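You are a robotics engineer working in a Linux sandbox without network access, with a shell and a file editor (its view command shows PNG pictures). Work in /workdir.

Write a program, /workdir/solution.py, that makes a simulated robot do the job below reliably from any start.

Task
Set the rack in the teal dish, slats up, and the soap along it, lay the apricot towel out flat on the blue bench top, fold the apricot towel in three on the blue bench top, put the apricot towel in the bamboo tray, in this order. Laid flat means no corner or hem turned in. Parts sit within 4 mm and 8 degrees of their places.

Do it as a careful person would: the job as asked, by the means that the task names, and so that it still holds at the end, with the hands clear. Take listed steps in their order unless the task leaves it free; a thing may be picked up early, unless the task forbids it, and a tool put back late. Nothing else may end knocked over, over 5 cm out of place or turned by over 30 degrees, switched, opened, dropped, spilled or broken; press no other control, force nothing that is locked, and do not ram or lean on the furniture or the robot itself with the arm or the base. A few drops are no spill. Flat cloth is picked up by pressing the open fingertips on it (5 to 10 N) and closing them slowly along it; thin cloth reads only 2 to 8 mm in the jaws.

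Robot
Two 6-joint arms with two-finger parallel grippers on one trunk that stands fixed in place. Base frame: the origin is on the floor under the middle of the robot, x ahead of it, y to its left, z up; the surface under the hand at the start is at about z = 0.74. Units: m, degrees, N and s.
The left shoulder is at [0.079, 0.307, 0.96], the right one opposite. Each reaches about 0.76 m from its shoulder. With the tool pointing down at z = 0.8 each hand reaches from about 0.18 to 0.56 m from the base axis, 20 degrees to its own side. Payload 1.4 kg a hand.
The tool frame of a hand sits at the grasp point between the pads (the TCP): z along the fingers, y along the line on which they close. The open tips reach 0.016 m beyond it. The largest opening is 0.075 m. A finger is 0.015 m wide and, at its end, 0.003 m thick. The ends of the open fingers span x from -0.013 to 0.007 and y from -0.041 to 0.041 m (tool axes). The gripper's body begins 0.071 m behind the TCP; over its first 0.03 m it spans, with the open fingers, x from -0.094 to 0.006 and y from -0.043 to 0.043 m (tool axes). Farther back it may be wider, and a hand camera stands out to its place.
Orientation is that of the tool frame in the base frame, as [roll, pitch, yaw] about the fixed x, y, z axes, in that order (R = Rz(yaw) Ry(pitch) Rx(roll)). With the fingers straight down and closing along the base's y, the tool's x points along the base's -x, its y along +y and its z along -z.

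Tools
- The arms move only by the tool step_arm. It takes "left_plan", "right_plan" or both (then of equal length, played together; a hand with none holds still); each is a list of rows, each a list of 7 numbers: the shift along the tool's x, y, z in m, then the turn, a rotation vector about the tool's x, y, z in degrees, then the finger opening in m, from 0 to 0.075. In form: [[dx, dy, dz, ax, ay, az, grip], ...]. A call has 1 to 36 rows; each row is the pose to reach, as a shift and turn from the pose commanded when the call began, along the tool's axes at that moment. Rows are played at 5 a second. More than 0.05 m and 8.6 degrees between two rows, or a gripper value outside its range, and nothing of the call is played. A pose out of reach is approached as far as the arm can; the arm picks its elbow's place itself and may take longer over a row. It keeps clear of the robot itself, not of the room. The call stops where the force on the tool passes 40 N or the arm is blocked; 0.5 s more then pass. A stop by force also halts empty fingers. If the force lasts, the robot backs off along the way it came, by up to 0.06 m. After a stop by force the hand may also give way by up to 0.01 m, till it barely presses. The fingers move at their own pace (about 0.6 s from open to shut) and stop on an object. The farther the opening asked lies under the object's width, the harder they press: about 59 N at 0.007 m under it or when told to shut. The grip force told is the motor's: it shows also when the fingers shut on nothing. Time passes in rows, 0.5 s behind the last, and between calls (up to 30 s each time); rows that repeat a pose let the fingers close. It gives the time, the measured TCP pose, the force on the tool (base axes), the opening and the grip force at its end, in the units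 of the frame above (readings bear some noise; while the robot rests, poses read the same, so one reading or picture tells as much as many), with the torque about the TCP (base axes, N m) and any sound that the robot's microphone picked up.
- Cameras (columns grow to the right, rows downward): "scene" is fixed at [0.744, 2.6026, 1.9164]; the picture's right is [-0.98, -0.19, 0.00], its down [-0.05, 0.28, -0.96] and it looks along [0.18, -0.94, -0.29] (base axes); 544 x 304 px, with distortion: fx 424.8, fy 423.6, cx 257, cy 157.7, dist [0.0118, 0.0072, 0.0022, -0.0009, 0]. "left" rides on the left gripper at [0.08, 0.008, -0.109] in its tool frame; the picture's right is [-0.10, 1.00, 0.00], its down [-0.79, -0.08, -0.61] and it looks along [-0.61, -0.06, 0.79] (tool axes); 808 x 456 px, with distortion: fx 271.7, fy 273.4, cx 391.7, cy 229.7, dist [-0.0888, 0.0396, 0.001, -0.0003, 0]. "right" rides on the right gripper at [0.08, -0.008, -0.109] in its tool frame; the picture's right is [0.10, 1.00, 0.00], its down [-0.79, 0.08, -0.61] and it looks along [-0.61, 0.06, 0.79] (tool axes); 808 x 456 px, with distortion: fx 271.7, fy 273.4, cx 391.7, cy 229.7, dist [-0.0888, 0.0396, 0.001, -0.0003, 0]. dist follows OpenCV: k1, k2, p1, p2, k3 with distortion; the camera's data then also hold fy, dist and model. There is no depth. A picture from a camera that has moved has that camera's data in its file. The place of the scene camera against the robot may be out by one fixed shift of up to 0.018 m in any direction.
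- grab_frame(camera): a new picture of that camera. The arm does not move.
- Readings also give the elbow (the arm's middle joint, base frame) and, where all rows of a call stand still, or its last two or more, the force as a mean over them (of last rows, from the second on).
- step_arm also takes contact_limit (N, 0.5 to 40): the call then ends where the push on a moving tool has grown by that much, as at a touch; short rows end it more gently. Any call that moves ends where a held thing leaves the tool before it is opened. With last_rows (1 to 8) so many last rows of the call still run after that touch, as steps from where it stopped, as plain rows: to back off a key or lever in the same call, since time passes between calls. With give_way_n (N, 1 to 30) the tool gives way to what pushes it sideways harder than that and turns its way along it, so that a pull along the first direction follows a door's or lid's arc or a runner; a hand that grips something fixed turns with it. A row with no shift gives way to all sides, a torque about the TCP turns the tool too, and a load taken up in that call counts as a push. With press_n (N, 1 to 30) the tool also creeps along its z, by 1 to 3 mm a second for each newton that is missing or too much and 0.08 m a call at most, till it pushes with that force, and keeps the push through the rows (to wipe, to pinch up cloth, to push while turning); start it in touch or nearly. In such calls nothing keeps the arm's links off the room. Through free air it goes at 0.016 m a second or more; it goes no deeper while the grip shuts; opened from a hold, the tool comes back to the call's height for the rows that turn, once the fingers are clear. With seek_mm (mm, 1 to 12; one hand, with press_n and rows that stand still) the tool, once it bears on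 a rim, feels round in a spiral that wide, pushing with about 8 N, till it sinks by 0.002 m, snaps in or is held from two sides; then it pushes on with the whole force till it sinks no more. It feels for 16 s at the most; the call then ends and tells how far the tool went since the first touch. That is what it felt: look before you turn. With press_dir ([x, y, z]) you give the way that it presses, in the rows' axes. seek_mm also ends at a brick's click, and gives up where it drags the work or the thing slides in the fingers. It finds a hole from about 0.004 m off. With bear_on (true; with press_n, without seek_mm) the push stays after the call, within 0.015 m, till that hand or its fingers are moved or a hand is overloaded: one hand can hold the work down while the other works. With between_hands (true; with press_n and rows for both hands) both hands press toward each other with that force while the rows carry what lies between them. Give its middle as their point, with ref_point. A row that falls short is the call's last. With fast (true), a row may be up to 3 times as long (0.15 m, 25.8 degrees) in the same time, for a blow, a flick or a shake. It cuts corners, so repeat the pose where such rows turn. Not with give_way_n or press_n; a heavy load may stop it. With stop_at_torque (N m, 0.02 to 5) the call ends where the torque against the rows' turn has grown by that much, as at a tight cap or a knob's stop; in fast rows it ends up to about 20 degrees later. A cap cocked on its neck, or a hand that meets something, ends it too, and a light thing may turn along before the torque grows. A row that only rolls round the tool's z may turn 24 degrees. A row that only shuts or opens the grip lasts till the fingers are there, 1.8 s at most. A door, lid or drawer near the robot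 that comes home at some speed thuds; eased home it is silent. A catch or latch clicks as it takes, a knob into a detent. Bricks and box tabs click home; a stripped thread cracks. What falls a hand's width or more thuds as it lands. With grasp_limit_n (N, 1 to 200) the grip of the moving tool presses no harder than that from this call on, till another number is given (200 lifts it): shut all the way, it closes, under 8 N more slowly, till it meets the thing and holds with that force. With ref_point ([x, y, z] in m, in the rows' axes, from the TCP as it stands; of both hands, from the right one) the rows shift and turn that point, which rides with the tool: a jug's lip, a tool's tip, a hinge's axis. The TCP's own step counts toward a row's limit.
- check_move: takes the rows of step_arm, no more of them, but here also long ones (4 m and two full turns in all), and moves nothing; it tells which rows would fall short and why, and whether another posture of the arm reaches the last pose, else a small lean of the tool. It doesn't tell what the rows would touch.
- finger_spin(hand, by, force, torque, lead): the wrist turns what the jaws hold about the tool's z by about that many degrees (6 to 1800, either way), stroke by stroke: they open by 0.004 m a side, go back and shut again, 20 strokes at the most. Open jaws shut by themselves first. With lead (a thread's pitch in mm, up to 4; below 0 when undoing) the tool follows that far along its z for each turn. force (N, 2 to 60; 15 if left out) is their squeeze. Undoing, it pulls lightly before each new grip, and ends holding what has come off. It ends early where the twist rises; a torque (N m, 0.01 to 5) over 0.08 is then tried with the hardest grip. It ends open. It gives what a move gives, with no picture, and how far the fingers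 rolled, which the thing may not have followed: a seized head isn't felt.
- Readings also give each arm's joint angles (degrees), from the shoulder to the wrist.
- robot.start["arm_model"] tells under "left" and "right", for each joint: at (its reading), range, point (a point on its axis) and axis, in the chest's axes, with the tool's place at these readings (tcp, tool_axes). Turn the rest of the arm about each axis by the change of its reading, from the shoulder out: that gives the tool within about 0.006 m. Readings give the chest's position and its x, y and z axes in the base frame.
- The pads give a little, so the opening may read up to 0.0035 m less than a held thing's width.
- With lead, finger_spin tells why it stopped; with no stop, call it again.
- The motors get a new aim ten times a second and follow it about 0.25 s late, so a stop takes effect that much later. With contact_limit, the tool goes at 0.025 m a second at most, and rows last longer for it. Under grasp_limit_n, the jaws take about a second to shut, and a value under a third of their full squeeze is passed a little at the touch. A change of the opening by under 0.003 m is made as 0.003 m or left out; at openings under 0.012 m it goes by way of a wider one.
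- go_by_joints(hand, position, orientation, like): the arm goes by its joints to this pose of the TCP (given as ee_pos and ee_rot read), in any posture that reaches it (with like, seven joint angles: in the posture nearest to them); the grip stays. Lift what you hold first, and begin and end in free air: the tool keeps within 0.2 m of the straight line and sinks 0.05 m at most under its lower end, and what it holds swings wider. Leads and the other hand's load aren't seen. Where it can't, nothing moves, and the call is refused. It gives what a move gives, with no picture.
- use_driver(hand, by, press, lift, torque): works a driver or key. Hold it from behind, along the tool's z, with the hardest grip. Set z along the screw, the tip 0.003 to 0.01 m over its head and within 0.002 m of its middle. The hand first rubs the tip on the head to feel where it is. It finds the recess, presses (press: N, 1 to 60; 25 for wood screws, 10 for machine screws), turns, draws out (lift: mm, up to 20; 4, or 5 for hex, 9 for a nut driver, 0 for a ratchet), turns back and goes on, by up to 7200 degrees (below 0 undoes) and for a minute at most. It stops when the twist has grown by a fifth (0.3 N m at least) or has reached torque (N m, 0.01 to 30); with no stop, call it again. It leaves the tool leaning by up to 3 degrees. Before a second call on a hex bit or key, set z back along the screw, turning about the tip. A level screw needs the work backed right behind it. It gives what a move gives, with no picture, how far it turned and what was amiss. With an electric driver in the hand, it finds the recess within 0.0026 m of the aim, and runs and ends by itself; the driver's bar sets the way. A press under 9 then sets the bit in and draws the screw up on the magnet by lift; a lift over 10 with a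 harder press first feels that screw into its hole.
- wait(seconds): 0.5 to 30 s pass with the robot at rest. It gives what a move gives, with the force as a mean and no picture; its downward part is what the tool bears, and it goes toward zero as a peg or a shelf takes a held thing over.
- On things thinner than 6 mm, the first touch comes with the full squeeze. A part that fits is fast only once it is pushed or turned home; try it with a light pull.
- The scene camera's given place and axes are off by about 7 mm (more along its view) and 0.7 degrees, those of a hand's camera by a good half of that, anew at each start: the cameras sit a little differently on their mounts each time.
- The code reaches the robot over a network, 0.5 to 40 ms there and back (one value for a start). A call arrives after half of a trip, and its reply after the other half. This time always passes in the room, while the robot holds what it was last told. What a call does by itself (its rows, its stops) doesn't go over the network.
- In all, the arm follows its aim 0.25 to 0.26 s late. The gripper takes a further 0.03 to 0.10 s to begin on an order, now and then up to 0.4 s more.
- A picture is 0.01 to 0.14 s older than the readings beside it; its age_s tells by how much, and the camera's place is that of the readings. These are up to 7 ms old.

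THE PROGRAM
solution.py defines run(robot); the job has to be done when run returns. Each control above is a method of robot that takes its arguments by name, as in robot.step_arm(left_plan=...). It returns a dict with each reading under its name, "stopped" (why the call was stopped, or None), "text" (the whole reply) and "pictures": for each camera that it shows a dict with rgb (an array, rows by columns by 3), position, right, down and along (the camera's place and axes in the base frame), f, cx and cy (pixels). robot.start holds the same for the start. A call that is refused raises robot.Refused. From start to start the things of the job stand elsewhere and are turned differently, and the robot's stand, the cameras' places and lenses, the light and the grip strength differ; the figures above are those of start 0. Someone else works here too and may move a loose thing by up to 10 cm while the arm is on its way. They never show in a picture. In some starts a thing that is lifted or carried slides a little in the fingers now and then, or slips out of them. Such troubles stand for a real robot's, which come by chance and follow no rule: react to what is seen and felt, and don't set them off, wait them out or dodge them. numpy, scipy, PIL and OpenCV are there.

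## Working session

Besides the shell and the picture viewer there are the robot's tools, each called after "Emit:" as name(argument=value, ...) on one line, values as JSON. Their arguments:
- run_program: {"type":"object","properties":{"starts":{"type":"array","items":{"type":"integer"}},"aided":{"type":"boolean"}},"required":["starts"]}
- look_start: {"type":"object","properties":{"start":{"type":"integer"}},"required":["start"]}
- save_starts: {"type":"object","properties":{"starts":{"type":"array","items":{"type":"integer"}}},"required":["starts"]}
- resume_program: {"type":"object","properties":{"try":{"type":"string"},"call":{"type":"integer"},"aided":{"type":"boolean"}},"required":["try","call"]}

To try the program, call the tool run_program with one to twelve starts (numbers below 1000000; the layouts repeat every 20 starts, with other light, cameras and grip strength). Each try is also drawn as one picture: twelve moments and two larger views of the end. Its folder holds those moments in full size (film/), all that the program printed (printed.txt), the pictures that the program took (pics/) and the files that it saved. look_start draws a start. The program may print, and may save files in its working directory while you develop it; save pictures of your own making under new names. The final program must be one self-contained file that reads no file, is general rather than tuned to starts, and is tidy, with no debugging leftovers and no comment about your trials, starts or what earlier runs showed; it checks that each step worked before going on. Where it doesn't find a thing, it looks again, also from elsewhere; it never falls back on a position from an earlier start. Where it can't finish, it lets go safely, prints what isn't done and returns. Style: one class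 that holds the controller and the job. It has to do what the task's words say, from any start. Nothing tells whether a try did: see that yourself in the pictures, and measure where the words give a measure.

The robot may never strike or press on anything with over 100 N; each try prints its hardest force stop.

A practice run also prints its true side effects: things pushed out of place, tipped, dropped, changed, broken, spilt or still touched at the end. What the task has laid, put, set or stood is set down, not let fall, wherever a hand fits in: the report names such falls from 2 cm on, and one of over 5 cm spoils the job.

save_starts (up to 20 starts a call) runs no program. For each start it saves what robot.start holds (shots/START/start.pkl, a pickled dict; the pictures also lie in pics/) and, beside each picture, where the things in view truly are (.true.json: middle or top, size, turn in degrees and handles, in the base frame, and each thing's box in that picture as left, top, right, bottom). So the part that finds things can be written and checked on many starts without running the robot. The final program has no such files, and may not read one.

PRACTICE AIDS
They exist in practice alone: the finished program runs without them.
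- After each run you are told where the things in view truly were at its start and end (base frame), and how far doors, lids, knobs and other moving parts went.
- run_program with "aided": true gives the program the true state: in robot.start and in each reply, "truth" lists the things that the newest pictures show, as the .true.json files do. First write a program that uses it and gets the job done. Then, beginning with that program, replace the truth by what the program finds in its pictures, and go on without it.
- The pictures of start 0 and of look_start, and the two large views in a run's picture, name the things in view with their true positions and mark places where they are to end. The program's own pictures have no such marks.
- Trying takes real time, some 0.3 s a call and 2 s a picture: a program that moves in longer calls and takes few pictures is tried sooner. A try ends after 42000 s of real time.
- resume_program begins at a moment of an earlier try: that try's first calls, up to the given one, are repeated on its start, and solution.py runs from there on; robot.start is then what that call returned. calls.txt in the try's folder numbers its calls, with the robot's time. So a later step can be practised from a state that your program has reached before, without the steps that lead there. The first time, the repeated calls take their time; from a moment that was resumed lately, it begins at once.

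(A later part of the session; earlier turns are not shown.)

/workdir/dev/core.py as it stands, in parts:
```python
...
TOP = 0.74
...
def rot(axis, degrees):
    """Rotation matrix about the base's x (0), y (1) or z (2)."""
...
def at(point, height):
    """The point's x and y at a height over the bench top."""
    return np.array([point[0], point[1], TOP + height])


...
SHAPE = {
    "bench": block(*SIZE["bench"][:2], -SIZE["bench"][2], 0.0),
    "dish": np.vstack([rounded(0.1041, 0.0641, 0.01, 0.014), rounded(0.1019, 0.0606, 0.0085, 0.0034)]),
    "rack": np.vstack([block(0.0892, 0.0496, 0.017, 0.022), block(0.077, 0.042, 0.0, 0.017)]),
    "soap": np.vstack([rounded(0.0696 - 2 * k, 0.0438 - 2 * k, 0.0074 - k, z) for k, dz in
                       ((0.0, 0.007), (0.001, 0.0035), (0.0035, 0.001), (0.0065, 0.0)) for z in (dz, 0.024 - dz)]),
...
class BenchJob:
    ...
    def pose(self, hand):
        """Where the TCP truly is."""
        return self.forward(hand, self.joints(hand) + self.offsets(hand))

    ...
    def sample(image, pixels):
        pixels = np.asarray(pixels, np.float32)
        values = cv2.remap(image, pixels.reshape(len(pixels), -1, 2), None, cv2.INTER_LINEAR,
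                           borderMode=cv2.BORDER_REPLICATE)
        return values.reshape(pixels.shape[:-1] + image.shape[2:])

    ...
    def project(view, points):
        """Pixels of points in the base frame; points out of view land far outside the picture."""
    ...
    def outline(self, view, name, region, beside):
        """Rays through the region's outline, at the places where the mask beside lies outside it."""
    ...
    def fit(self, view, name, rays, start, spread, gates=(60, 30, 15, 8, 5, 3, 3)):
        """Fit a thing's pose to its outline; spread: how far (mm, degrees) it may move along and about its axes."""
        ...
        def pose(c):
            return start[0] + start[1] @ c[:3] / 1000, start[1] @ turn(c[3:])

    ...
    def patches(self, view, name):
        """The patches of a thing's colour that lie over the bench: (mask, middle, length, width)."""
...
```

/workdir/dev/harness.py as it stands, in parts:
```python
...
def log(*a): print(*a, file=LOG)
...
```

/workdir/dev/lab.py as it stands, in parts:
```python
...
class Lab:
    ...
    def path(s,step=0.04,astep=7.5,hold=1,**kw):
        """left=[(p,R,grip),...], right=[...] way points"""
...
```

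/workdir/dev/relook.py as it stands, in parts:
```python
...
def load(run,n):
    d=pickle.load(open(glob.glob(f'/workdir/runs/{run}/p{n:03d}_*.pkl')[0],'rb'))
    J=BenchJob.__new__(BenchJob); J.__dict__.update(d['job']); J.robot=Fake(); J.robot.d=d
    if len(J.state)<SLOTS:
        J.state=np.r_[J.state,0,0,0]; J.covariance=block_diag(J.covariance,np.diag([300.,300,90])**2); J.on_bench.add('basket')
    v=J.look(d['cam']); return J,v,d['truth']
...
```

View /tmp/z.png

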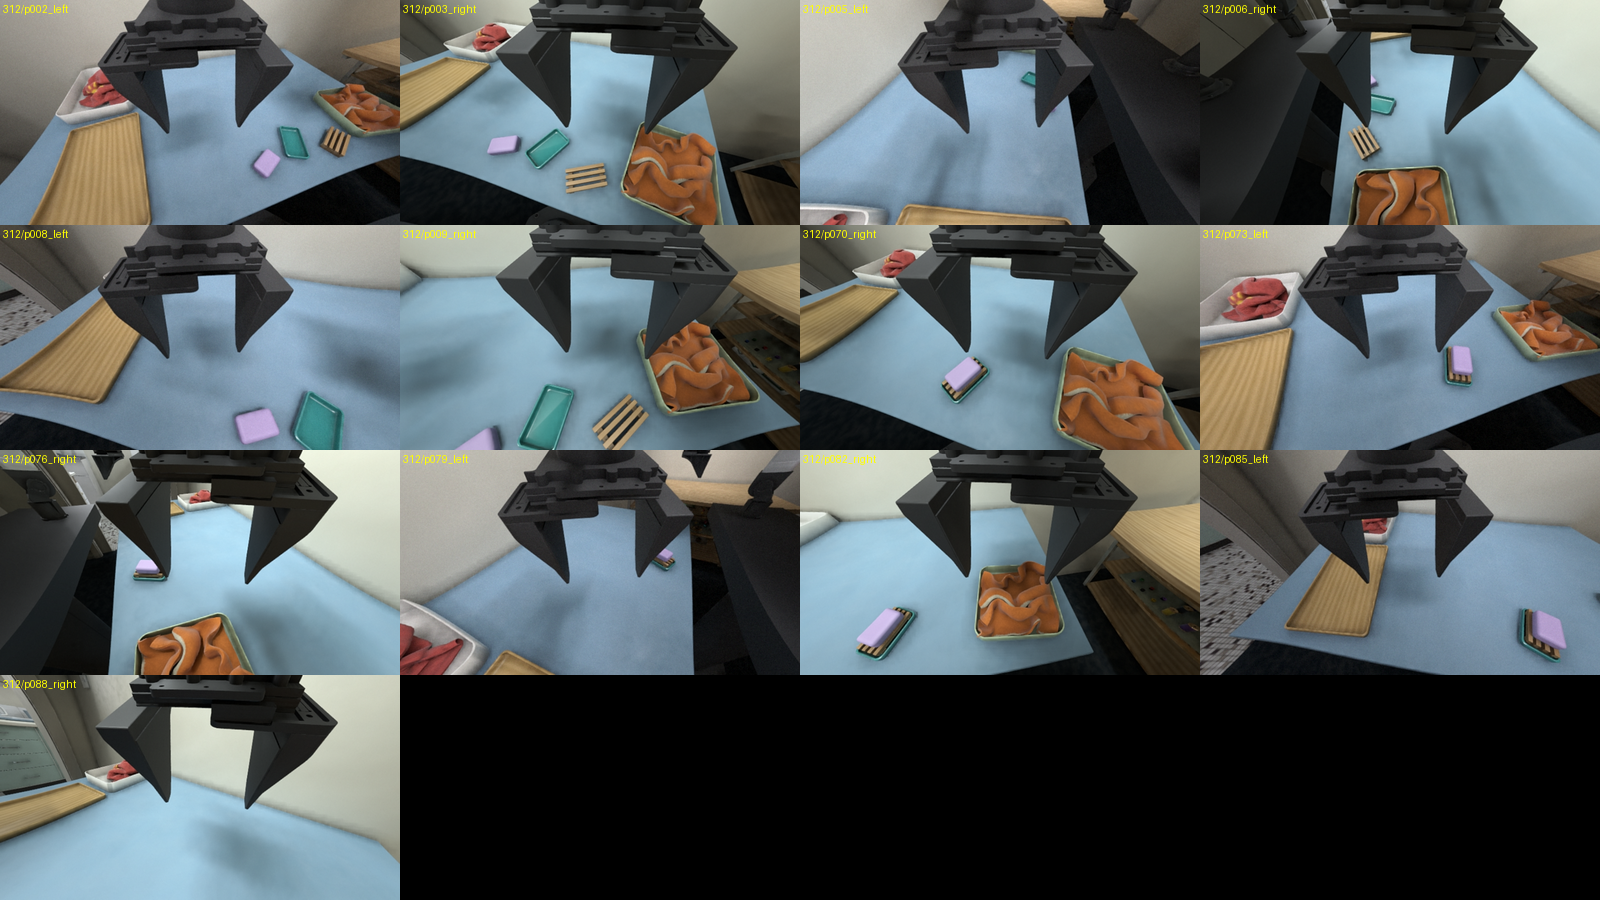

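```bash
cd /workdir/dev; cat part2_vision.py
```

```text
    # ------------------------------------------------------------------ pictures

    @staticmethod
    def picture_axes(picture):
        u, _, vt = np.linalg.svd(np.array([picture["right"], picture["down"], picture["along"]], float).T)
        return u @ vt

    @staticmethod
    def sample(image, pixels):
        pixels = np.asarray(pixels, np.float32)
        values = cv2.remap(image, pixels.reshape(len(pixels), -1, 2), None, cv2.INTER_LINEAR,
                           borderMode=cv2.BORDER_REPLICATE)
        return values.reshape(pixels.shape[:-1] + image.shape[2:])

    @staticmethod
    def rays(view, pixels):
        """Directions (x, y, 1) in the camera's frame, by the lens figures as told."""
        picture = view.picture
        if not len(pixels):
            return np.zeros((0, 3))
        matrix = np.array([[picture["f"], 0, picture["cx"]], [0, picture["fy"], picture["cy"]], [0, 0, 1.0]])
        flat = cv2.undistortPointsIter(np.asarray(pixels, float).reshape(-1, 1, 2), matrix,
                                       np.asarray(picture["dist"], float), None, None, (3, 25, 1e-6)).reshape(-1, 2)
        return np.c_[flat, np.ones(len(flat))]

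    def aim(self, view, arm, play):
        """Set the view's tool and camera pose and lens correction from an arm model."""
        shift, axes = self.mount[view.hand]
        view.tool = self.forward(view.hand, view.q + arm[:6] + play)
        view.place = view.tool[0] + view.tool[1] @ (shift + arm[6:9] / 1000)
        view.axes = view.tool[1] @ axes @ turn(arm[9:12])
        view.scale = np.array([1 + arm[12] / 100] * 2 + [1.0])
        view.shift = np.r_[arm[13:15] / view.picture["f"], 0.0]

    @staticmethod
    def project(view, points):
        """Pixels of points in the base frame; points out of view land far outside the picture."""
        picture = view.picture
        local = (np.atleast_2d(points) - view.place) @ view.axes
        depth = np.maximum(local[:, 2], 0.4 * np.hypot(local[:, 0], local[:, 1]) + 1e-6)
        x, y, _ = ((local / depth[:, None] - view.shift) / view.scale).T
        k1, k2, p1, p2, k3 = picture["dist"]
        r2 = x * x + y * y
        radial = 1 + r2 * (k1 + r2 * (k2 + r2 * k3))
        return np.c_[picture["f"] * (x * radial + 2 * p1 * x * y + p2 * (r2 + 2 * x * x)) + picture["cx"],
                     picture["fy"] * (y * radial + p1 * (r2 + 2 * y * y) + 2 * p2 * x * y) + picture["cy"]]

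    def cast(self, view, pixels, height=0.0):
        """Where pixels meet the level at a height over the bench top."""
        way = (self.rays(view, pixels) * view.scale + view.shift) @ view.axes.T
        return view.place + way * ((TOP + height - view.place[2]) / np.minimum(way[:, 2], -1e-3))[:, None]

    def over_bench(self, points, margin=0.0):
        place, axes = self.thing("bench")
        return (np.abs((np.atleast_2d(points) - place) @ axes)[:, :2] < np.array(SIZE["bench"][:2]) / 2 + margin).all(1)

    def fingers_in(self, view):
        """Where the hand's own fingers may be in its picture; they mirror the towel dimly."""
        mask = np.zeros(view.picture["rgb"].shape[:2], np.uint8)
        for side in (-1, 1):
            points = (FINGER + [0, self.width(view.hand) / 2, 0]) * [1, side, 1]
            pixels = self.project(view, view.tool[0] + points @ view.tool[1].T).clip(-2000, 3000).astype(np.int32)
            cv2.fillConvexPoly(mask, cv2.convexHull(pixels), 1)
        return cv2.dilate(mask, np.ones((21, 21), np.uint8)) > 0

    def sort_colours(self, view):
        """Take the picture's colours relative to the bench's, and mark what has which colour."""
        smooth = cv2.GaussianBlur(view.picture["rgb"].astype(np.float32), (0, 0), 0.8) + 6.0
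        rows, columns = np.indices(smooth.shape[:2], dtype=np.float32)
        outward = ((columns - view.picture["cx"]) ** 2 + (rows - view.picture["cy"]) ** 2) / 400.0 ** 2
        grid = np.s_[4::8, 4::8]
        ground = self.cast(view, np.c_[columns[grid].ravel(), rows[grid].ravel()])
        if "bench" in self.found:
            inner = self.over_bench(ground, -0.03)
        else:
            inner = (np.abs(ground[:, 0] - 0.58) < 0.22) & (np.abs(ground[:, 1] - 0.1) < 0.4)
        logs, far = np.log(smooth[grid].reshape(-1, 3)), outward[grid].ravel()
        tint = logs[:, [0, 2]] - logs[:, 1:2]
        colour = self.bench_colour.get(view.hand)
        level = np.log(150.0)
        if inner.sum() > 30:
            inner &= (logs[:, 1] > np.percentile(logs[inner, 1], 90) - 0.7)
            clipped = logs.max(1) > np.log(252.0)
            if colour is None:
                colour = np.array([np.median(tint[inner & ~clipped if (inner & ~clipped).sum() > 30 else inner], axis=0), [0.0, 0.0]])
            basis = np.c_[np.ones(len(far)), far]
            for spread in (0.1, 0.07, 0.06):
                near = inner & (np.abs(tint - basis @ colour) < spread).all(1)
                unclipped = near & ~clipped
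                a = basis[unclipped]
                colour = colour + np.linalg.solve(a.T @ a + 30 * np.eye(2), a.T @ (tint[unclipped] - a @ colour))
            if near.sum() > 30:
                level = np.median(logs[near, 1])
                self.bench_colour[view.hand] = colour
        if colour is None:
            raise RuntimeError("the bench is not in view")
        tints = np.exp(colour[0] + outward[..., None] * colour[1]).astype(np.float32)
        view.relative = smooth / (np.float32(np.exp(level)) * np.dstack([tints[..., 0], np.ones_like(rows), tints[..., 1]]))
        r, g, b = np.moveaxis(view.relative, 2, 0)
        red, blue = np.log(r / g), np.log(b / g)
        glare = (smooth[..., 2] > 252) & (smooth[..., 0] < smooth[..., 1] + 2) & (smooth[..., 1] > 215)
        view.dark = view.relative.max(2) < 0.45
        view.mask = {
            "bench": ((red < 0.09) & (red > -0.15) & (np.abs(blue) < 0.09) & (g > 0.35)) | glare,
            "dish": (red < -0.17) & (blue < -0.02) & (g > 0.16),
            "soap": (red > 0.11) & (blue > -0.045) & (red + 2.2 * blue > 0.09) & (r > 0.5) & ~glare,
            "basket": (red > 0.0) & (red < 0.19) & (blue < -0.17) & (blue < -0.06 - red) & (g > 0.3),
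            "wood": (red > 0.2) & (blue < -0.22) & (red < 0.3 - 0.35 * blue) & (red > -0.42 * blue) & (g > 0.25),
            "towel": (red > 0.42) & (blue < -0.27) & (red > 0.3 - 0.35 * blue) & (blue < -0.42 * red) & (r > 0.2),
        }
        view.mask["towel"] &= (r > 0.8) | ~self.fingers_in(view)
        view.mask["wood or towel"] = (smooth[..., 0] > 256) & (blue < -0.2) & (red > 0.12)
        view.mask["basket"] &= ~view.mask["wood or towel"]
        view.mask["wood"] |= view.mask["wood or towel"]
        coarse = self.over_bench(ground).reshape(rows[grid].shape).astype(np.uint8)
        view.mask["basket"] &= cv2.resize(coarse, rows.shape[::-1], interpolation=cv2.INTER_NEAREST) > 0
        view.mask["rack"] = view.mask["tray"] = view.mask["wood"]
        view.contrast = {"bench": g + b - r, "dish": g - r, "soap": r + b - 2 * g, "rack": r - b, "tray": r - b,
                         "basket": g - b, "towel": r - b}

    def outline(self, view, name, region, beside):
        """Rays through the region's outline, at the places where the mask beside lies outside it."""
        contours, _ = cv2.findContours(region, cv2.RETR_EXTERNAL, cv2.CHAIN_APPROX_NONE)
        if not contours:
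            return np.zeros((0, 3))
        pixels = np.vstack(contours)[:, 0].astype(np.float32)
        if name != "bench":
            filled = cv2.fillConvexPoly(np.zeros_like(region), cv2.convexHull(pixels.astype(np.int32)), 1)
            if name == "rack":
                core = cv2.erode(filled, np.ones((5, 5), np.uint8))
                pixels = pixels[core[pixels[:, 1].astype(int), pixels[:, 0].astype(int)] == 0]
                region = filled
        pixels = pixels[(pixels > 4).all(1) & (pixels < np.array(region.shape[::-1]) - 5).all(1)]
        pixels = pixels[self.sample(cv2.dilate(beside.astype(np.uint8), np.ones((11, 11), np.uint8)), pixels) > 0] if len(pixels) else pixels
        pixels = pixels[::6 if name in ("bench", "tray", "basket") else max(2, len(pixels) // 130)]
        if len(pixels) < 4:
            return np.zeros((0, 3))
        soft = cv2.blur(region.astype(np.float32), (7, 7))
        normal = np.stack([self.sample(soft, pixels - d) - self.sample(soft, pixels + d) for d in 2 * np.eye(2)], 1)
        normal /= np.linalg.norm(normal, axis=1, keepdims=True) + 1e-9
        steps = np.arange(-4.0, 4.1, 0.5)
        profile = self.sample(view.contrast[name], pixels[:, None] + normal[:, None] * steps[:, None])
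        fall = profile[:, :-2] - profile[:, 2:]
        fall = np.maximum(fall - 0.45 * fall.max(1, keepdims=True), 0) + 1e-9
        if name == "dish":
            fall *= np.cumsum(fall[:, ::-1], 1)[:, ::-1] < 0.8 * fall.sum(1, keepdims=True) + fall
        offset = (fall * steps[1:-1]).sum(1) / fall.sum(1)
        keep = (np.abs(offset) < 2.9) & (self.sample(beside.astype(np.float32), pixels + 5 * normal) > 0.5)
        return self.rays(view, (pixels + normal * offset[:, None])[keep])

    def fingertips(self, view):
        """Once for each hand: rays through both fingertips, with the points in the tool frame that they show."""
        opening, found, shifts = self.width(view.hand), [], []
        if opening < 0.06 or view.hand in self.tips_known:
            return []
        for side in (-1, 1):
            point = np.array([0.006, side * (opening / 2 + 0.0017), TIP[2]])
            u, v = self.project(view, view.tool[0] + view.tool[1] @ point)[0].round().astype(int)
            window = np.s_[v - 28:v + 36, u - 30:u + 30]
            patch = cv2.resize(view.relative[window].max(2), None, fx=4, fy=4)
            behind, finger = np.percentile(patch, 75), np.percentile(patch, 4)
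            _, labels = cv2.connectedComponents((patch < (behind + finger) / 2).astype(np.uint8))
            if behind < 2 * finger or not labels[-1].any():
                continue
            ys, xs = np.nonzero(labels == np.bincount(labels[-1][labels[-1] > 0]).argmax())
            top = ys.min()
            if not 8 < top < len(patch) - 45 or not 11 < np.ptp(xs[ys == top + 40]) / 4 < 17:
                continue
            pixel = [u - 30 + xs[ys == top + 8].mean() / 4 - 0.375, v - 28 + top / 4 - 0.5]
            if view.mask["bench"][int(pixel[1]) - 8:int(pixel[1]) - 4, int(pixel[0]) - 5:int(pixel[0]) + 6].all():
                found.append((self.rays(view, [pixel])[0], point))
                shifts.append(np.subtract(pixel, (u, v)))
        if len(found) < 2 or np.linalg.norm(shifts[0] - shifts[1]) > 10:
            return []
        self.tips_known.add(view.hand)
        return found

    # ------------------------------------------------------------------ fitting outlines

    def thing(self, name, values=None):
        """Pose of a thing that stands on the bench."""
        x, y, yaw = self.state[SLOT[name]] if values is None else values
        return np.array([x / 1000, y / 1000, TOP]), rot(2, yaw)

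    @staticmethod
    def pair(view, name, pose, rays, gate):
        """Pair outline rays with the nearest edges of the thing's shape; drop those over gate pixels off."""
        local = (SHAPE[name] @ pose[1].T + pose[0] - view.place) @ view.axes
        true = rays * view.scale + view.shift
        if name == "bench":
            x, y, _ = (view.place - pose[0]) @ pose[1]
            near, right, left = (int(v) for v in (x > SHAPE[name][0, 0], y > SHAPE[name][0, 1], y < SHAPE[name][2, 1]))
            edges = np.array([(near, 2 + near), (right, 4 + right), (2 + left, 6 + left), (5, 7)])
            a, b = local[edges[:, 0]], local[edges[:, 1]]
            normal = np.cross(a, b)
            off = np.abs(true @ normal.T) / np.hypot(normal[:, 0], normal[:, 1])
            off[(true @ np.cross(normal, a).T < 0) | (true @ np.cross(b, normal).T < 0)] = 9.0
            nearest, off = off.argmin(1), off.min(1)
        else:
            flat = local[:, :2] / np.maximum(local[:, 2:], 0.01)
            hull = cv2.convexHull(flat.astype(np.float32), returnPoints=False)[:, 0]
            edges = np.c_[hull, np.roll(hull, -1)]
            along = flat[edges[:, 1]] - flat[edges[:, 0]]
            normal = along[:, ::-1] * [1, -1] / (np.linalg.norm(along, axis=1, keepdims=True) + 1e-9)
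            off = true[:, :2] @ normal.T - (normal * flat[edges[:, 0]]).sum(1)
            nearest, off = off.argmax(1), np.abs(off.max(1))
        keep = off * view.picture["f"] < gate
        return rays[keep], edges[nearest[keep]]

    @staticmethod
    def misfit(view, name, pose, rays, edges):
        """Pixel distances of paired rays from their edges."""
        local = (SHAPE[name] @ pose[1].T + pose[0] - view.place) @ view.axes
        a, b = local[edges[:, 0]], local[edges[:, 1]]
        normal = a[:, [1, 2, 0]] * b[:, [2, 0, 1]] - a[:, [2, 0, 1]] * b[:, [1, 2, 0]]
        return ((normal * (rays * view.scale + view.shift)).sum(1) * view.picture["f"]
                / (np.hypot(normal[:, 0], normal[:, 1]) + 1e-12))

    def fit(self, view, name, rays, start, spread, gates=(60, 30, 15, 8, 5, 3, 3)):
        """Fit a thing's pose to its outline; spread: how far (mm, degrees) it may move along and about its axes."""
        spread = np.asarray(spread, float)
        free, change = np.flatnonzero(spread), np.zeros(6)

        def pose(c):
            return start[0] + start[1] @ c[:3] / 1000, start[1] @ turn(c[3:])

        information = np.diag(spread[free] ** -2.0)
        for gate in gates:
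            paired = self.pair(view, name, pose(change), rays, gate)
            error = self.misfit(view, name, pose(change), *paired)
            slope = np.stack([(self.misfit(view, name, pose(change + 0.05 * np.eye(6)[i]), *paired) - error) / 0.05
                              for i in free], 1)
            weighted = slope.T / (4.0 + (6.0 * error / gate) ** 2)
            information = weighted @ slope + np.diag(spread[free] ** -2.0)
            change[free] -= np.linalg.solve(information, weighted @ error + change[free] / spread[free] ** 2)
        doubt = np.zeros(6)
        doubt[free] = np.sqrt(np.diag(np.linalg.inv(information)))
        return SimpleNamespace(pose=pose(change), rays=rays, doubt=doubt,
                               agreeing=len(self.pair(view, name, pose(change), rays, 3.0)[0]))

    def patches(self, view, name):
        """The patches of a thing's colour that lie over the bench: (mask, middle, length, width)."""
        mask = cv2.morphologyEx(view.mask[name].astype(np.uint8), cv2.MORPH_OPEN, np.ones((2, 2), np.uint8))
        gap = {"rack": 7, "dish": 41, "basket": 41}.get(name, 1)
        joined = cv2.dilate(mask, np.ones((gap, gap), np.uint8))
        _, labels, stats, middles = cv2.connectedComponentsWithStats(joined)
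        found = []
        for i in 1 + np.argsort(-stats[1:, 4])[:10]:
            region = ((labels == i) & (mask > 0)).astype(np.uint8)
            if region.sum() < 120 or not self.over_bench(self.cast(view, middles[i:i + 1], 0.02), 0.01)[0]:
                continue
            ground = self.cast(view, cv2.convexHull(cv2.findNonZero(region))[:, 0], 0.7 * SIZE[name][2])
            middle, sides, _ = cv2.minAreaRect(ground[:, :2].astype(np.float32))
            found.append((region, np.array(middle), max(sides), min(sides)))
        return found

    def search(self, view, name, height=0.0, beside=None):
        """Find a thing that stands at a height over the bench, wherever it is in the picture."""
        length, width, _ = SIZE[name]
        best = None
        for region, middle, long_side, short_side in self.patches(view, name):
            if not (0.7 * length < long_side < 1.15 * length + 0.04 and 0.5 * width < short_side < 1.15 * width + 0.04):
                continue
            rays = self.outline(view, name, region, view.mask["bench"] if beside is None else beside)
            if len(rays) < 20:
                continue
            for yaw in (0, 45, 90, 135):
                match = self.fit(view, name, rays, (at(middle, height), rot(2, yaw)), [60, 60, 6, 0, 0, 40])
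                sure = match.doubt[:2].max() < 3 and match.doubt[5] < 3
                if sure and match.agreeing > max(0.8 * len(rays), best.agreeing if best else 0):
                    best = match
        return best

    def track(self, view, name, pose, spread, beside=None, margin=14):
        """Find a thing near where it is expected, also if only part of it shows."""
        hull = cv2.convexHull(self.project(view, SHAPE[name] @ pose[1].T + pose[0]).clip(-2000, 3000).astype(np.int32))
        near = cv2.fillConvexPoly(np.zeros(view.dark.shape, np.uint8), hull, 1)
        near = cv2.dilate(near, np.ones((2 * margin + 1,) * 2, np.uint8))
        region = cv2.morphologyEx(view.mask[name].astype(np.uint8) & near, cv2.MORPH_OPEN, np.ones((2, 2), np.uint8))
        if region.sum() < 100:
            return None
        rays = self.outline(view, name, region, view.mask["bench"] if beside is None else beside)
        if len(rays) < 15:
            return None
        match = self.fit(view, name, rays, pose, spread, (margin + 4, margin, 8, 5, 3, 3))
        return match if match.agreeing > max(14, 0.6 * len(rays)) else None

    def place_bench(self, view, rays):
        """A first guess of the bench's place, from its outline."""
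        def score(x, y):
            pose = self.thing("bench", (x, y, 0.0))
            error = self.misfit(view, "bench", pose, *self.pair(view, "bench", pose, rays, 30))
            return (1 - (error / 30) ** 2).sum()

        guesses = [(x, y) for x in range(440, 801, 30) for y in range(-150, 401, 30)]
        self.state[SLOT["bench"]] = (*max(guesses, key=lambda guess: score(*guess)), 0.0)
        self.found.add("bench")

    def adjust(self, view, seen, tips, gates):
        """One Kalman update of the arm model and the things' places; seen: {name: (rays, guessed place)}.

        Each picture has its own joint play, and each thing may have jumped since the last one.
        """
        loose = [name for name in seen if name != "bench"]
        play = slice(SLOTS, SLOTS + 6)
        jump = {name: slice(play.stop + 3 * i, play.stop + 3 * i + 3) for i, name in enumerate(loose)}
        prior = np.r_[self.state, np.zeros(6 + 3 * len(loose))]
        z = np.r_[view.state, view.play, np.zeros(3 * len(loose))]
        for name in loose:
            z[jump[name]] = seen[name][1] - z[SLOT[name]]
        jump_spread = {name: np.array([100.0, 100.0, 60.0]) for name in loose}
        known = np.linalg.inv(self.covariance)
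        arm = SLOT[view.hand]

        def pose(v, name):
            return self.thing(name, v[SLOT[name]] + (v[jump[name]] if name in jump else 0.0))

        def errors(v, pairs):
            self.aim(view, v[arm], v[play])
            parts = [self.misfit(view, name, pose(v, name), *pairs[name]) for name in seen]
            for ray, point in tips:
                local = (view.tool[0] + view.tool[1] @ point - view.place) @ view.axes
                parts.append((local / local[2] - ray * view.scale - view.shift)[:2] * view.picture["f"])
            return np.concatenate(parts)

        for count, gate in enumerate(gates):
            self.aim(view, z[arm], z[play])
            pairs = {name: self.pair(view, name, pose(z, name), seen[name][0], gate) for name in seen}
            error = errors(z, pairs)
            slope = np.zeros((len(error), len(z)))
            for i in np.r_[(arm, *(SLOT[name] for name in seen))]:
                slope[:, i] = (errors(z + 0.02 * (np.arange(len(z)) == i), pairs) - error) / 0.02
            slope[:, play] = slope[:, arm][:, :6]
            for name in loose:
                slope[:, jump[name]] = slope[:, SLOT[name]]
            noise = np.concatenate([np.full(len(pairs[name][0]), max(EDGE_NOISE[name], gate / 1.5)) for name in seen])
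            weight = np.r_[noise ** -2.0 / (1 + (2.5 * error[:len(noise)] / gate) ** 2), np.full(2 * len(tips), 3.0)]
            belief = block_diag(known, np.diag(np.concatenate([JOINT_PLAY, *jump_spread.values()]) ** -2.0))
            covariance = np.linalg.inv(belief + (slope.T * weight) @ slope)
            z = z - covariance @ (belief @ (z - prior) + (slope.T * weight) @ error)
            if count == len(gates) - 3:
                for name in loose:
                    doubt = covariance[jump[name], jump[name]] + np.eye(3)
                    if name in self.found and z[jump[name]] @ np.linalg.solve(doubt, z[jump[name]]) < 12:
                        jump_spread[name] = np.array([0.6, 0.6, 0.5])
        merge = np.eye(SLOTS, len(z))
        for name in loose:
            merge[SLOT[name], jump[name]] = np.eye(3)
        view.state, view.play = merge @ z, z[play]
        self.aim(view, z[arm], view.play)
        return merge @ covariance @ merge.T

    def look(self, hand):
        """Take a picture, refine the model with it and note which things it shows."""
        self.reading.update(self.robot.grab_frame(camera=hand))
        view = SimpleNamespace(hand=hand, picture=self.reading["pictures"][hand], play=np.zeros(6), q=self.joints(hand))
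        self.aim(view, self.state[SLOT[hand]], view.play)
        self.sort_colours(view)
        bench = cv2.morphologyEx(view.mask["bench"].astype(np.uint8), cv2.MORPH_OPEN, np.ones((3, 3), np.uint8))
        _, labels, stats, _ = cv2.connectedComponentsWithStats(bench)
        bench = ((stats[:, 4] > 1500)[labels] & (labels > 0)).astype(np.uint8)
        rays = self.outline(view, "bench", bench, ~(view.mask["towel"] | view.mask["wood"]))
        if "bench" not in self.found:
            self.place_bench(view, rays)
        seen, tips, view.state = {"bench": (rays, None)}, self.fingertips(view), self.state
        joints = np.arange(6) + SLOT[hand].start
        self.covariance[joints, joints] += (0.3 * JOINT_PLAY) ** 2
        rough = self.covariance[joints, joints].sum() > 5
        self.adjust(view, seen, tips, (45, 45, 30, 20, 12, 8, 5) if rough else (14, 9, 5))
        for name in sorted(self.on_bench):
            match = None
            if name in self.found:
                match = self.track(view, name, self.thing(name, view.state[SLOT[name]]), [12, 12, 2, 0, 0, 6])
            if match is None or match.agreeing < 0.8 * len(match.rays):
                match = self.search(view, name) or match
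            if match and name in self.found and name in STANDING and np.linalg.norm(match.pose[0] - self.thing(name)[0]) > 0.14:
                continue  # nothing is moved that far; it is something of the same colour
            if match and unit(view.place - match.pose[0])[2] > 0.5:
                yaw, before = heading(match.pose[1][:, 0]), self.state[SLOT[name]][2]
                seen[name] = (match.rays, np.r_[match.pose[0][:2] * 1000, before + wrap(yaw - before, 90 if name == "basket" else 180)])
        self.covariance = self.adjust(view, seen, tips, (10, 6, 4, 3, 3))
        self.state, self.play[hand] = view.state, view.play
        self.found |= set(seen)
        view.seen, view.evidence = set(seen), seen
        return view
```

```bash
cd /workdir/dev; export PYTHONPATH=$PYTHONPATH:.; grep -m3 "out of reach" ../runs/037_start314/log.txt | cut -c1-420; cat relook.py; cat > /tmp/b1.py <<'E'
from relook import *
rows=[]
for n in (3,70,82,73):
    J,v,T=load('037_start312',n)
    im=v.picture['rgb'].copy()[::-1,::-1]; m=v.mask['basket'][::-1,::-1]; im2=im.copy(); im2[m]=(255,0,255); im2[v.mask['bench'][::-1,::-1]]=(0,0,255)
    rows.append(np.hstack([im,im2]))
    print(n,[(np.round(p[1],3),round(p[2],3),round(p[3],3),int(p[0].sum())) for p in J.patches(v,'basket')])
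    for region,middle,a,b in J.patches(v,'basket'):
        rays=J.outline(v,'basket',region,v.mask['bench']); print('  rays',len(rays))
        if len(rays)>5:
          for yaw in (0,45):
            m=J.fit(v,'basket',rays,(at(middle,0),rot(2,yaw)),[60,60,6,0,0,40]); print('    ',m.pose[0],m.doubt.round(1),m.agreeing)
    B=T['towel basket']; K=SHAPE['basket'][16:]@rot(2,B['yaw']).T*.985+[*B['centre'][:2],TOP]; 
    K=np.vstack([K[i]+(K[(i+1)%16]-K[i])*t for i in (3,7,11,15) for t in (.3,.6)]); K[:,2]-=.004
    c=J.sample(v.relative,J.project(v,K)[None])[0]; print(np.c_[np.log(c[:,0]/c[:,1]),np.log(c[:,2]/c[:,1]),c[:,1]].round(2).tolist())
cv2.imwrite('/tmp/z.png',cv2.resize(np.vstack(rows[:3]),None,fx=.9,fy=.9)[...,::-1])
E
python3 /tmp/b1.py
```

```text
38 41.0 play_rows<move<pick 11 R[0.209 0.024 0.087] w0.0600 F[-1.4, -3.0, 0.4]  right hand out of reach, approached as far as the arm can: row 11 (row 11: the arm would meet the robot's body; short by 0.015 m and 9.0 degrees)
39 41.7 play_rows<move<pick 3 R[0.208 0.027 0.077] w0.0600 F[0.2, 0.9, 0.8]  right hand out of reach, approached as far as the arm can: row 1 (row 1: the arm would meet the robot's body; short by 0.01 m and 2.0 degrees)
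41 42.6 play_rows<move<settle 5 R[0.209 0.025 0.077] w0.0600 F[0.9, 0.2, 1.2]  right hand out of reach, approached as far as the arm can: row 1 (row 1: the arm would meet the robot's body; short by 0.011 m and 2.0 degrees)
import pickle,glob,sys
sys.path.insert(0,'/workdir/dev')
from core import *
import overlay
np.set_printoptions(precision=1,suppress=True,linewidth=200)
class Fake:
    def grab_frame(s,camera): return {'pictures':{camera:s.d['pic']}}
def load(run,n):
    d=pickle.load(open(glob.glob(f'/workdir/runs/{run}/p{n:03d}_*.pkl')[0],'rb'))
    J=BenchJob.__new__(BenchJob); J.__dict__.update(d['job']); J.robot=Fake(); J.robot.d=d
    if len(J.state)<SLOTS:
        J.state=np.r_[J.state,0,0,0]; J.covariance=block_diag(J.covariance,np.diag([300.,300,90])**2); J.on_bench.add('basket')
    v=J.look(d['cam']); return J,v,d['truth']
def zoom(J,v,centre,items,half=110,K=4):
    u,w=J.project(v,centre)[0]; M=np.array([[K,0,-K*(u-half)+(K-1)/2],[0,K,-K*(w-half)+(K-1)/2]])
    im=cv2.warpAffine(v.picture['rgb'],M,(2*half*K,2*half*K),flags=cv2.INTER_CUBIC)
    P=lambda pts:J.project(v,pts)@M[:,:2].T+M[:,2]
    for name,pose,rays in items:
        if pose is not None:
            h=cv2.convexHull((P(SHAPE[name]@pose[1].T+pose[0])*16).astype(np.int32)); cv2.polylines(im,[h],True,(255,255,0),1,cv2.LINE_AA,4)
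        if rays is not None and len(rays):
            for p in P(v.place+(rays*v.scale+v.shift)@v.axes.T): cv2.circle(im,tuple(np.clip(p,-999,3000).round().astype(int).tolist()),2,(255,0,0),-1)
    return im[::-1,::-1]
3 [(array([ 0.4, -0.2]), 0.206, 0.057, 839)]
  rays 33
     [ 0.4 -0.2  0.7] [ 7.5 59.6  6.   0.   0.   3.3] 7
     [ 0.4 -0.3  0.7] [4.8 1.5 5.7 0.  0.  3.4] 15
[[0.75, -0.6499999761581421, 0.5199999809265137], [0.14000000059604645, -0.3199999928474426, 0.7200000286102295], [0.75, -0.6800000071525574, 0.4000000059604645], [0.6000000238418579, -0.550000011920929, 0.6899999976158142], [0.07000000029802322, -0.23000000417232513, 0.6399999856948853], [0.07999999821186066, -0.25999999046325684, 0.6200000047683716], [0.0, -0.0, 0.7200000286102295], [-0.019999999552965164, -0.07000000029802322, 0.10000000149011612]]
70 [(array([ 0.4, -0.3]), 0.212, 0.068, 2361)]
  rays 43
     [ 0.4 -0.3  0.7] [ 7.1 59.6  2.5  0.   0.   2.3] 14
     [ 0.4 -0.3  0.7] [6.3 2.  5.  0.  0.  3.9] 10
[[0.36000001430511475, -0.38999998569488525, 0.44999998807907104], [0.12999999523162842, -0.3100000023841858, 0.8600000143051147], [0.05000000074505806, -0.2199999988079071, 0.6700000166893005], [0.05999999865889549, -0.23999999463558197, 0.7900000214576721], [0.07999999821186066, -0.30000001192092896, 0.6899999976158142], [0.7599999904632568, -0.6299999952316284, 0.3499999940395355], [0.15000000596046448, -0.33000001311302185, 0.6399999856948853], [0.1899999976158142, -0.3199999928474426, 0.5600000023841858]]
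82 [(array([ 0.4, -0.3]), 0.215, 0.074, 1122)]
  rays 33
     [ 0.4 -0.3  0.7] [1.2 0.8 2.9 0.  0.  0.7] 33
     [ 0.4 -0.3  0.7] [6.3 2.9 4.2 0.  0.  4.2] 10
[[0.7099999785423279, -0.6000000238418579, 0.2800000011920929], [0.14000000059604645, -0.3199999928474426, 0.49000000953674316], [-0.009999999776482582, -0.029999999329447746, 0.7799999713897705], [-0.009999999776482582, -0.019999999552965164, 0.800000011920929], [0.09000000357627869, -0.30000001192092896, 0.75], [0.07999999821186066, -0.28999999165534973, 0.6100000143051147], [0.4000000059604645, -0.41999998688697815, 0.4399999976158142], [0.27000001072883606, -0.3499999940395355, 0.3700000047683716]]
73 [(array([ 0.4, -0.2]), 0.213, 0.084, 2488)]
  rays 29
     [ 0.4 -0.4  0.7] [1.6 4.4 3.7 0.  0.  1.1] 29
     [ 0.4 -0.3  0.7] [8.3 5.4 4.8 0.  0.  5.4] 11
[[0.17000000178813934, -0.3400000035762787, 0.41999998688697815], [0.15000000596046448, -0.3400000035762787, 0.8899999856948853], [0.07999999821186066, -0.27000001072883606, 1.0099999904632568], [0.05999999865889549, -0.27000001072883606, 1.0099999904632568], [0.09000000357627869, -0.2800000011920929, 0.7900000214576721], [0.07999999821186066, -0.28999999165534973, 0.6600000262260437], [0.6700000166893005, -0.6100000143051147, 0.44999998807907104], [0.47999998927116394, -0.3199999928474426, 0.6600000262260437]]
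```

View /tmp/z.png

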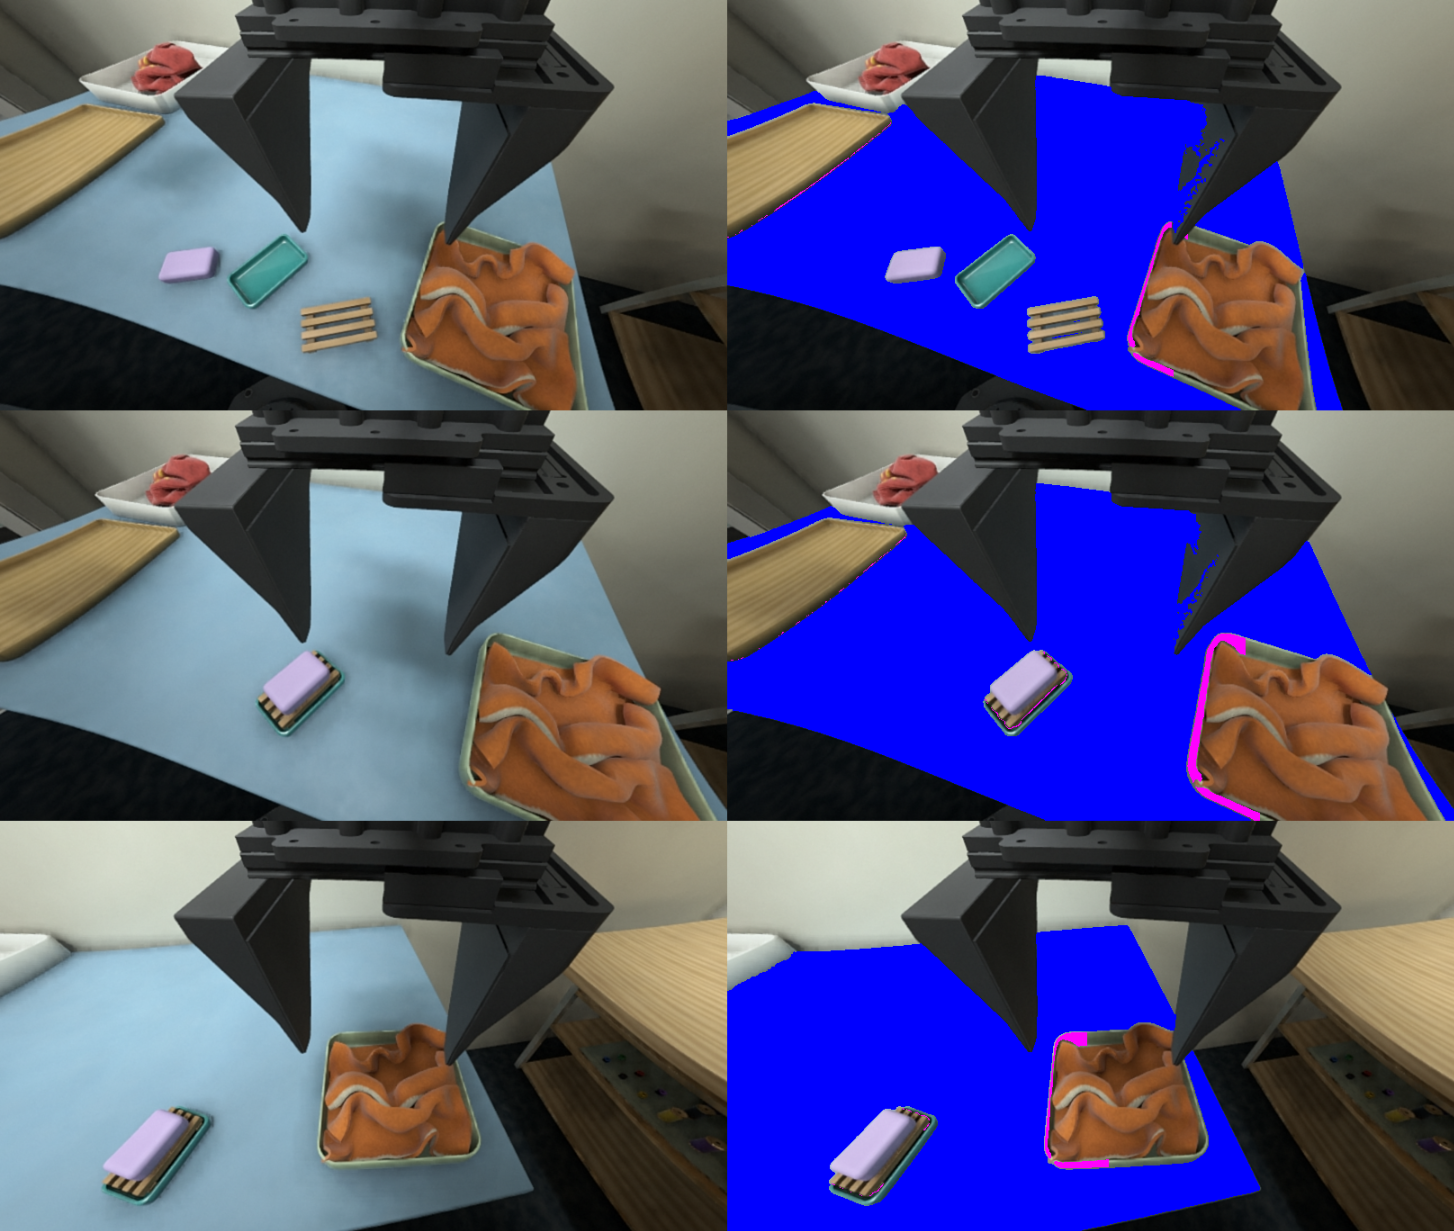

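```bash
cd /workdir/dev; export PYTHONPATH=$PYTHONPATH:.; cat > /tmp/b2.py <<'E'
from relook import *
import os
for d in sorted(glob.glob('/workdir/runs/03[57]*')+glob.glob('/workdir/runs/02[01]*')):
    out=[]
    for n in (2,3,6,9):
        try: s=pickle.load(open(f'{d}/st/{n}.pkl','rb'))
        except Exception: continue
        out.append(s['state'][30:32].round())
    f=sorted(glob.glob(d+'/p009*'))
    if not f: continue
    T=pickle.load(open(f[0],'rb'))['truth']['blue bench top']; t=np.array(T.get('top',T.get('centre'))[:2])*1e3
    print(os.path.basename(d),*[(o-t).round().astype(int) for o in out])
E
python3 /tmp/b2.py; cat > /tmp/b3.py <<'E'
from relook import *
rows=[]
for n in (2,3):
    J,v,T=load('037_start312',n); im=v.picture['rgb'].copy(); rays=v.evidence['bench'][0]
    for p in J.project(v,v.place+(rays*v.scale+v.shift)@v.axes.T): cv2.circle(im,tuple(p.round().astype(int).tolist()),2,(255,0,0),-1)
    rows.append(im[::-1,::-1])
cv2.imwrite('/tmp/z.png',np.hstack(rows)[...,::-1])
E
python3 /tmp/b3.py
```

```text
020_start102 [1 4] [-3 -1] [-5 -1] [-4  3]
020_start103 [-9 -2] [-9 -4] [-9 -4] [-10  -5]
020_start106 [0 9] [-1  5] [-5  2] [-5  0]
020_start111 [13 29] [8 3] [-4 -1] [-8 -3]
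020_start115 [10 13] [7 8] [3 5] [2 4]
020_start117 [1 6] [-3  3] [-3  0] [-3 -1]
020_start80 [-5  2] [2 3] [-1  3] [-2  4]
020_start81 [-9 10] [-5 -3] [-7 -2] [-5 -1]
020_start85 [-7 11] [-4 -1] [ 0 -5] [ 1 -4]
020_start88 [-12  -3] [-14 -11] [-16  -1] [-17  -9]
020_start93 [-1  6] [ -1 -10] [-2 -9] [ 0 -7]
020_start96 [-9  2] [-6 -3] [-8 -6] [-7 -5]
021_start120 [-4  0] [ 0 -4] [-2  1] [-2  3]
021_start121 [-14  13] [-9 -1] [-8  1] [-5  2]
021_start122 [-7 -4] [-2 -6] [-4 -4] [-4 -1]
021_start123 [-6 -4] [-4 -4] [-7 -5] [-7 -5]
021_start144 [0 6] [-4  5] [-11   5] [-12   4]
021_start145 [-9 10] [-5 -1] [-1 -3] [ 1 -3]
021_start146 [-1  2] [-2  0] [-6  4] [-6  2]
021_start147 [-7 -5] [  1 -14] [ 3 -6] [3 0]
021_start168 [ -5 -10] [ 2 -8] [2 0] [0 2]
021_start169 [-4  2] [-1  2] [-5  5] [-6  9]
021_start170 [-5  3] [-8 -5] [-4  0] [-4 -1]
021_start171 [13 29] [ 2 11] [-13 -12] [-11 -10]
035_start200 [-2  0] [0 3] [-5  5] [-4  7]
035_start201 [-11  10] [-11   1] [-11  -1] [-7 -1]
035_start202 [-1 -4] [ 0 -3] [-4 -3] [-5  0]
035_start204 [-6  2] [-10   3] [-12   6] [-13   5]
035_start205 [-7  5] [-2 -7] [ 1 -8] [ 1 -5]
035_start208 [-8  5] [-2  5] [1 5] [0 5]
035_start209 [-13   1] [-7  3] [-4  4] [-5  7]
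035_start210 [ 1 -1] [-1 -6] [-2 -3] [-3 -2]
035_start211 [ 2 13] [4 4] [ 1 -2] [-4 -4]
035_start213 [-2  6] [-3 -1] [-6 -2] [-3 -2]
035_start215 [9 0] [4 1] [-3  2] [-1  0]
035_start216 [-12   5] [-11  -2] [-9 -7] [-8 -6]
037_start303 [-5  0] [-6 -5] [-8 -5] [-8 -7]
037_start305 [3 3] [ 3 -6] [ 1 -7] [ 0 -5]
037_start306 [2 8] [-3  4] [-5  2] [-6  0]
037_start307 [ 34 -21] [ 25 -15] [19 -7] [16 -5]
037_start309 [-11   2] [-6  3] [-4  3] [-4  6]
037_start311 [ 2 20] [0 1] [-7 -4] [-8 -5]
037_start312 [  5 187] [  3 182] [  4 173] [  5 162]
037_start313 [10 -1] [ 8 -7] [ 1 -5] [-1 -3]
037_start314 [-9  4] [-7  4] [-11   1] [-15   1]
037_start317 [4 5] [-1 -1] [-2 -5] [-1 -5]
037_start318 [12 -3] [10 -2] [10 -1] [10 -2]
037_start319 [ 3 26] [ -2 -11] [ -1 -13] [  2 -10]
```

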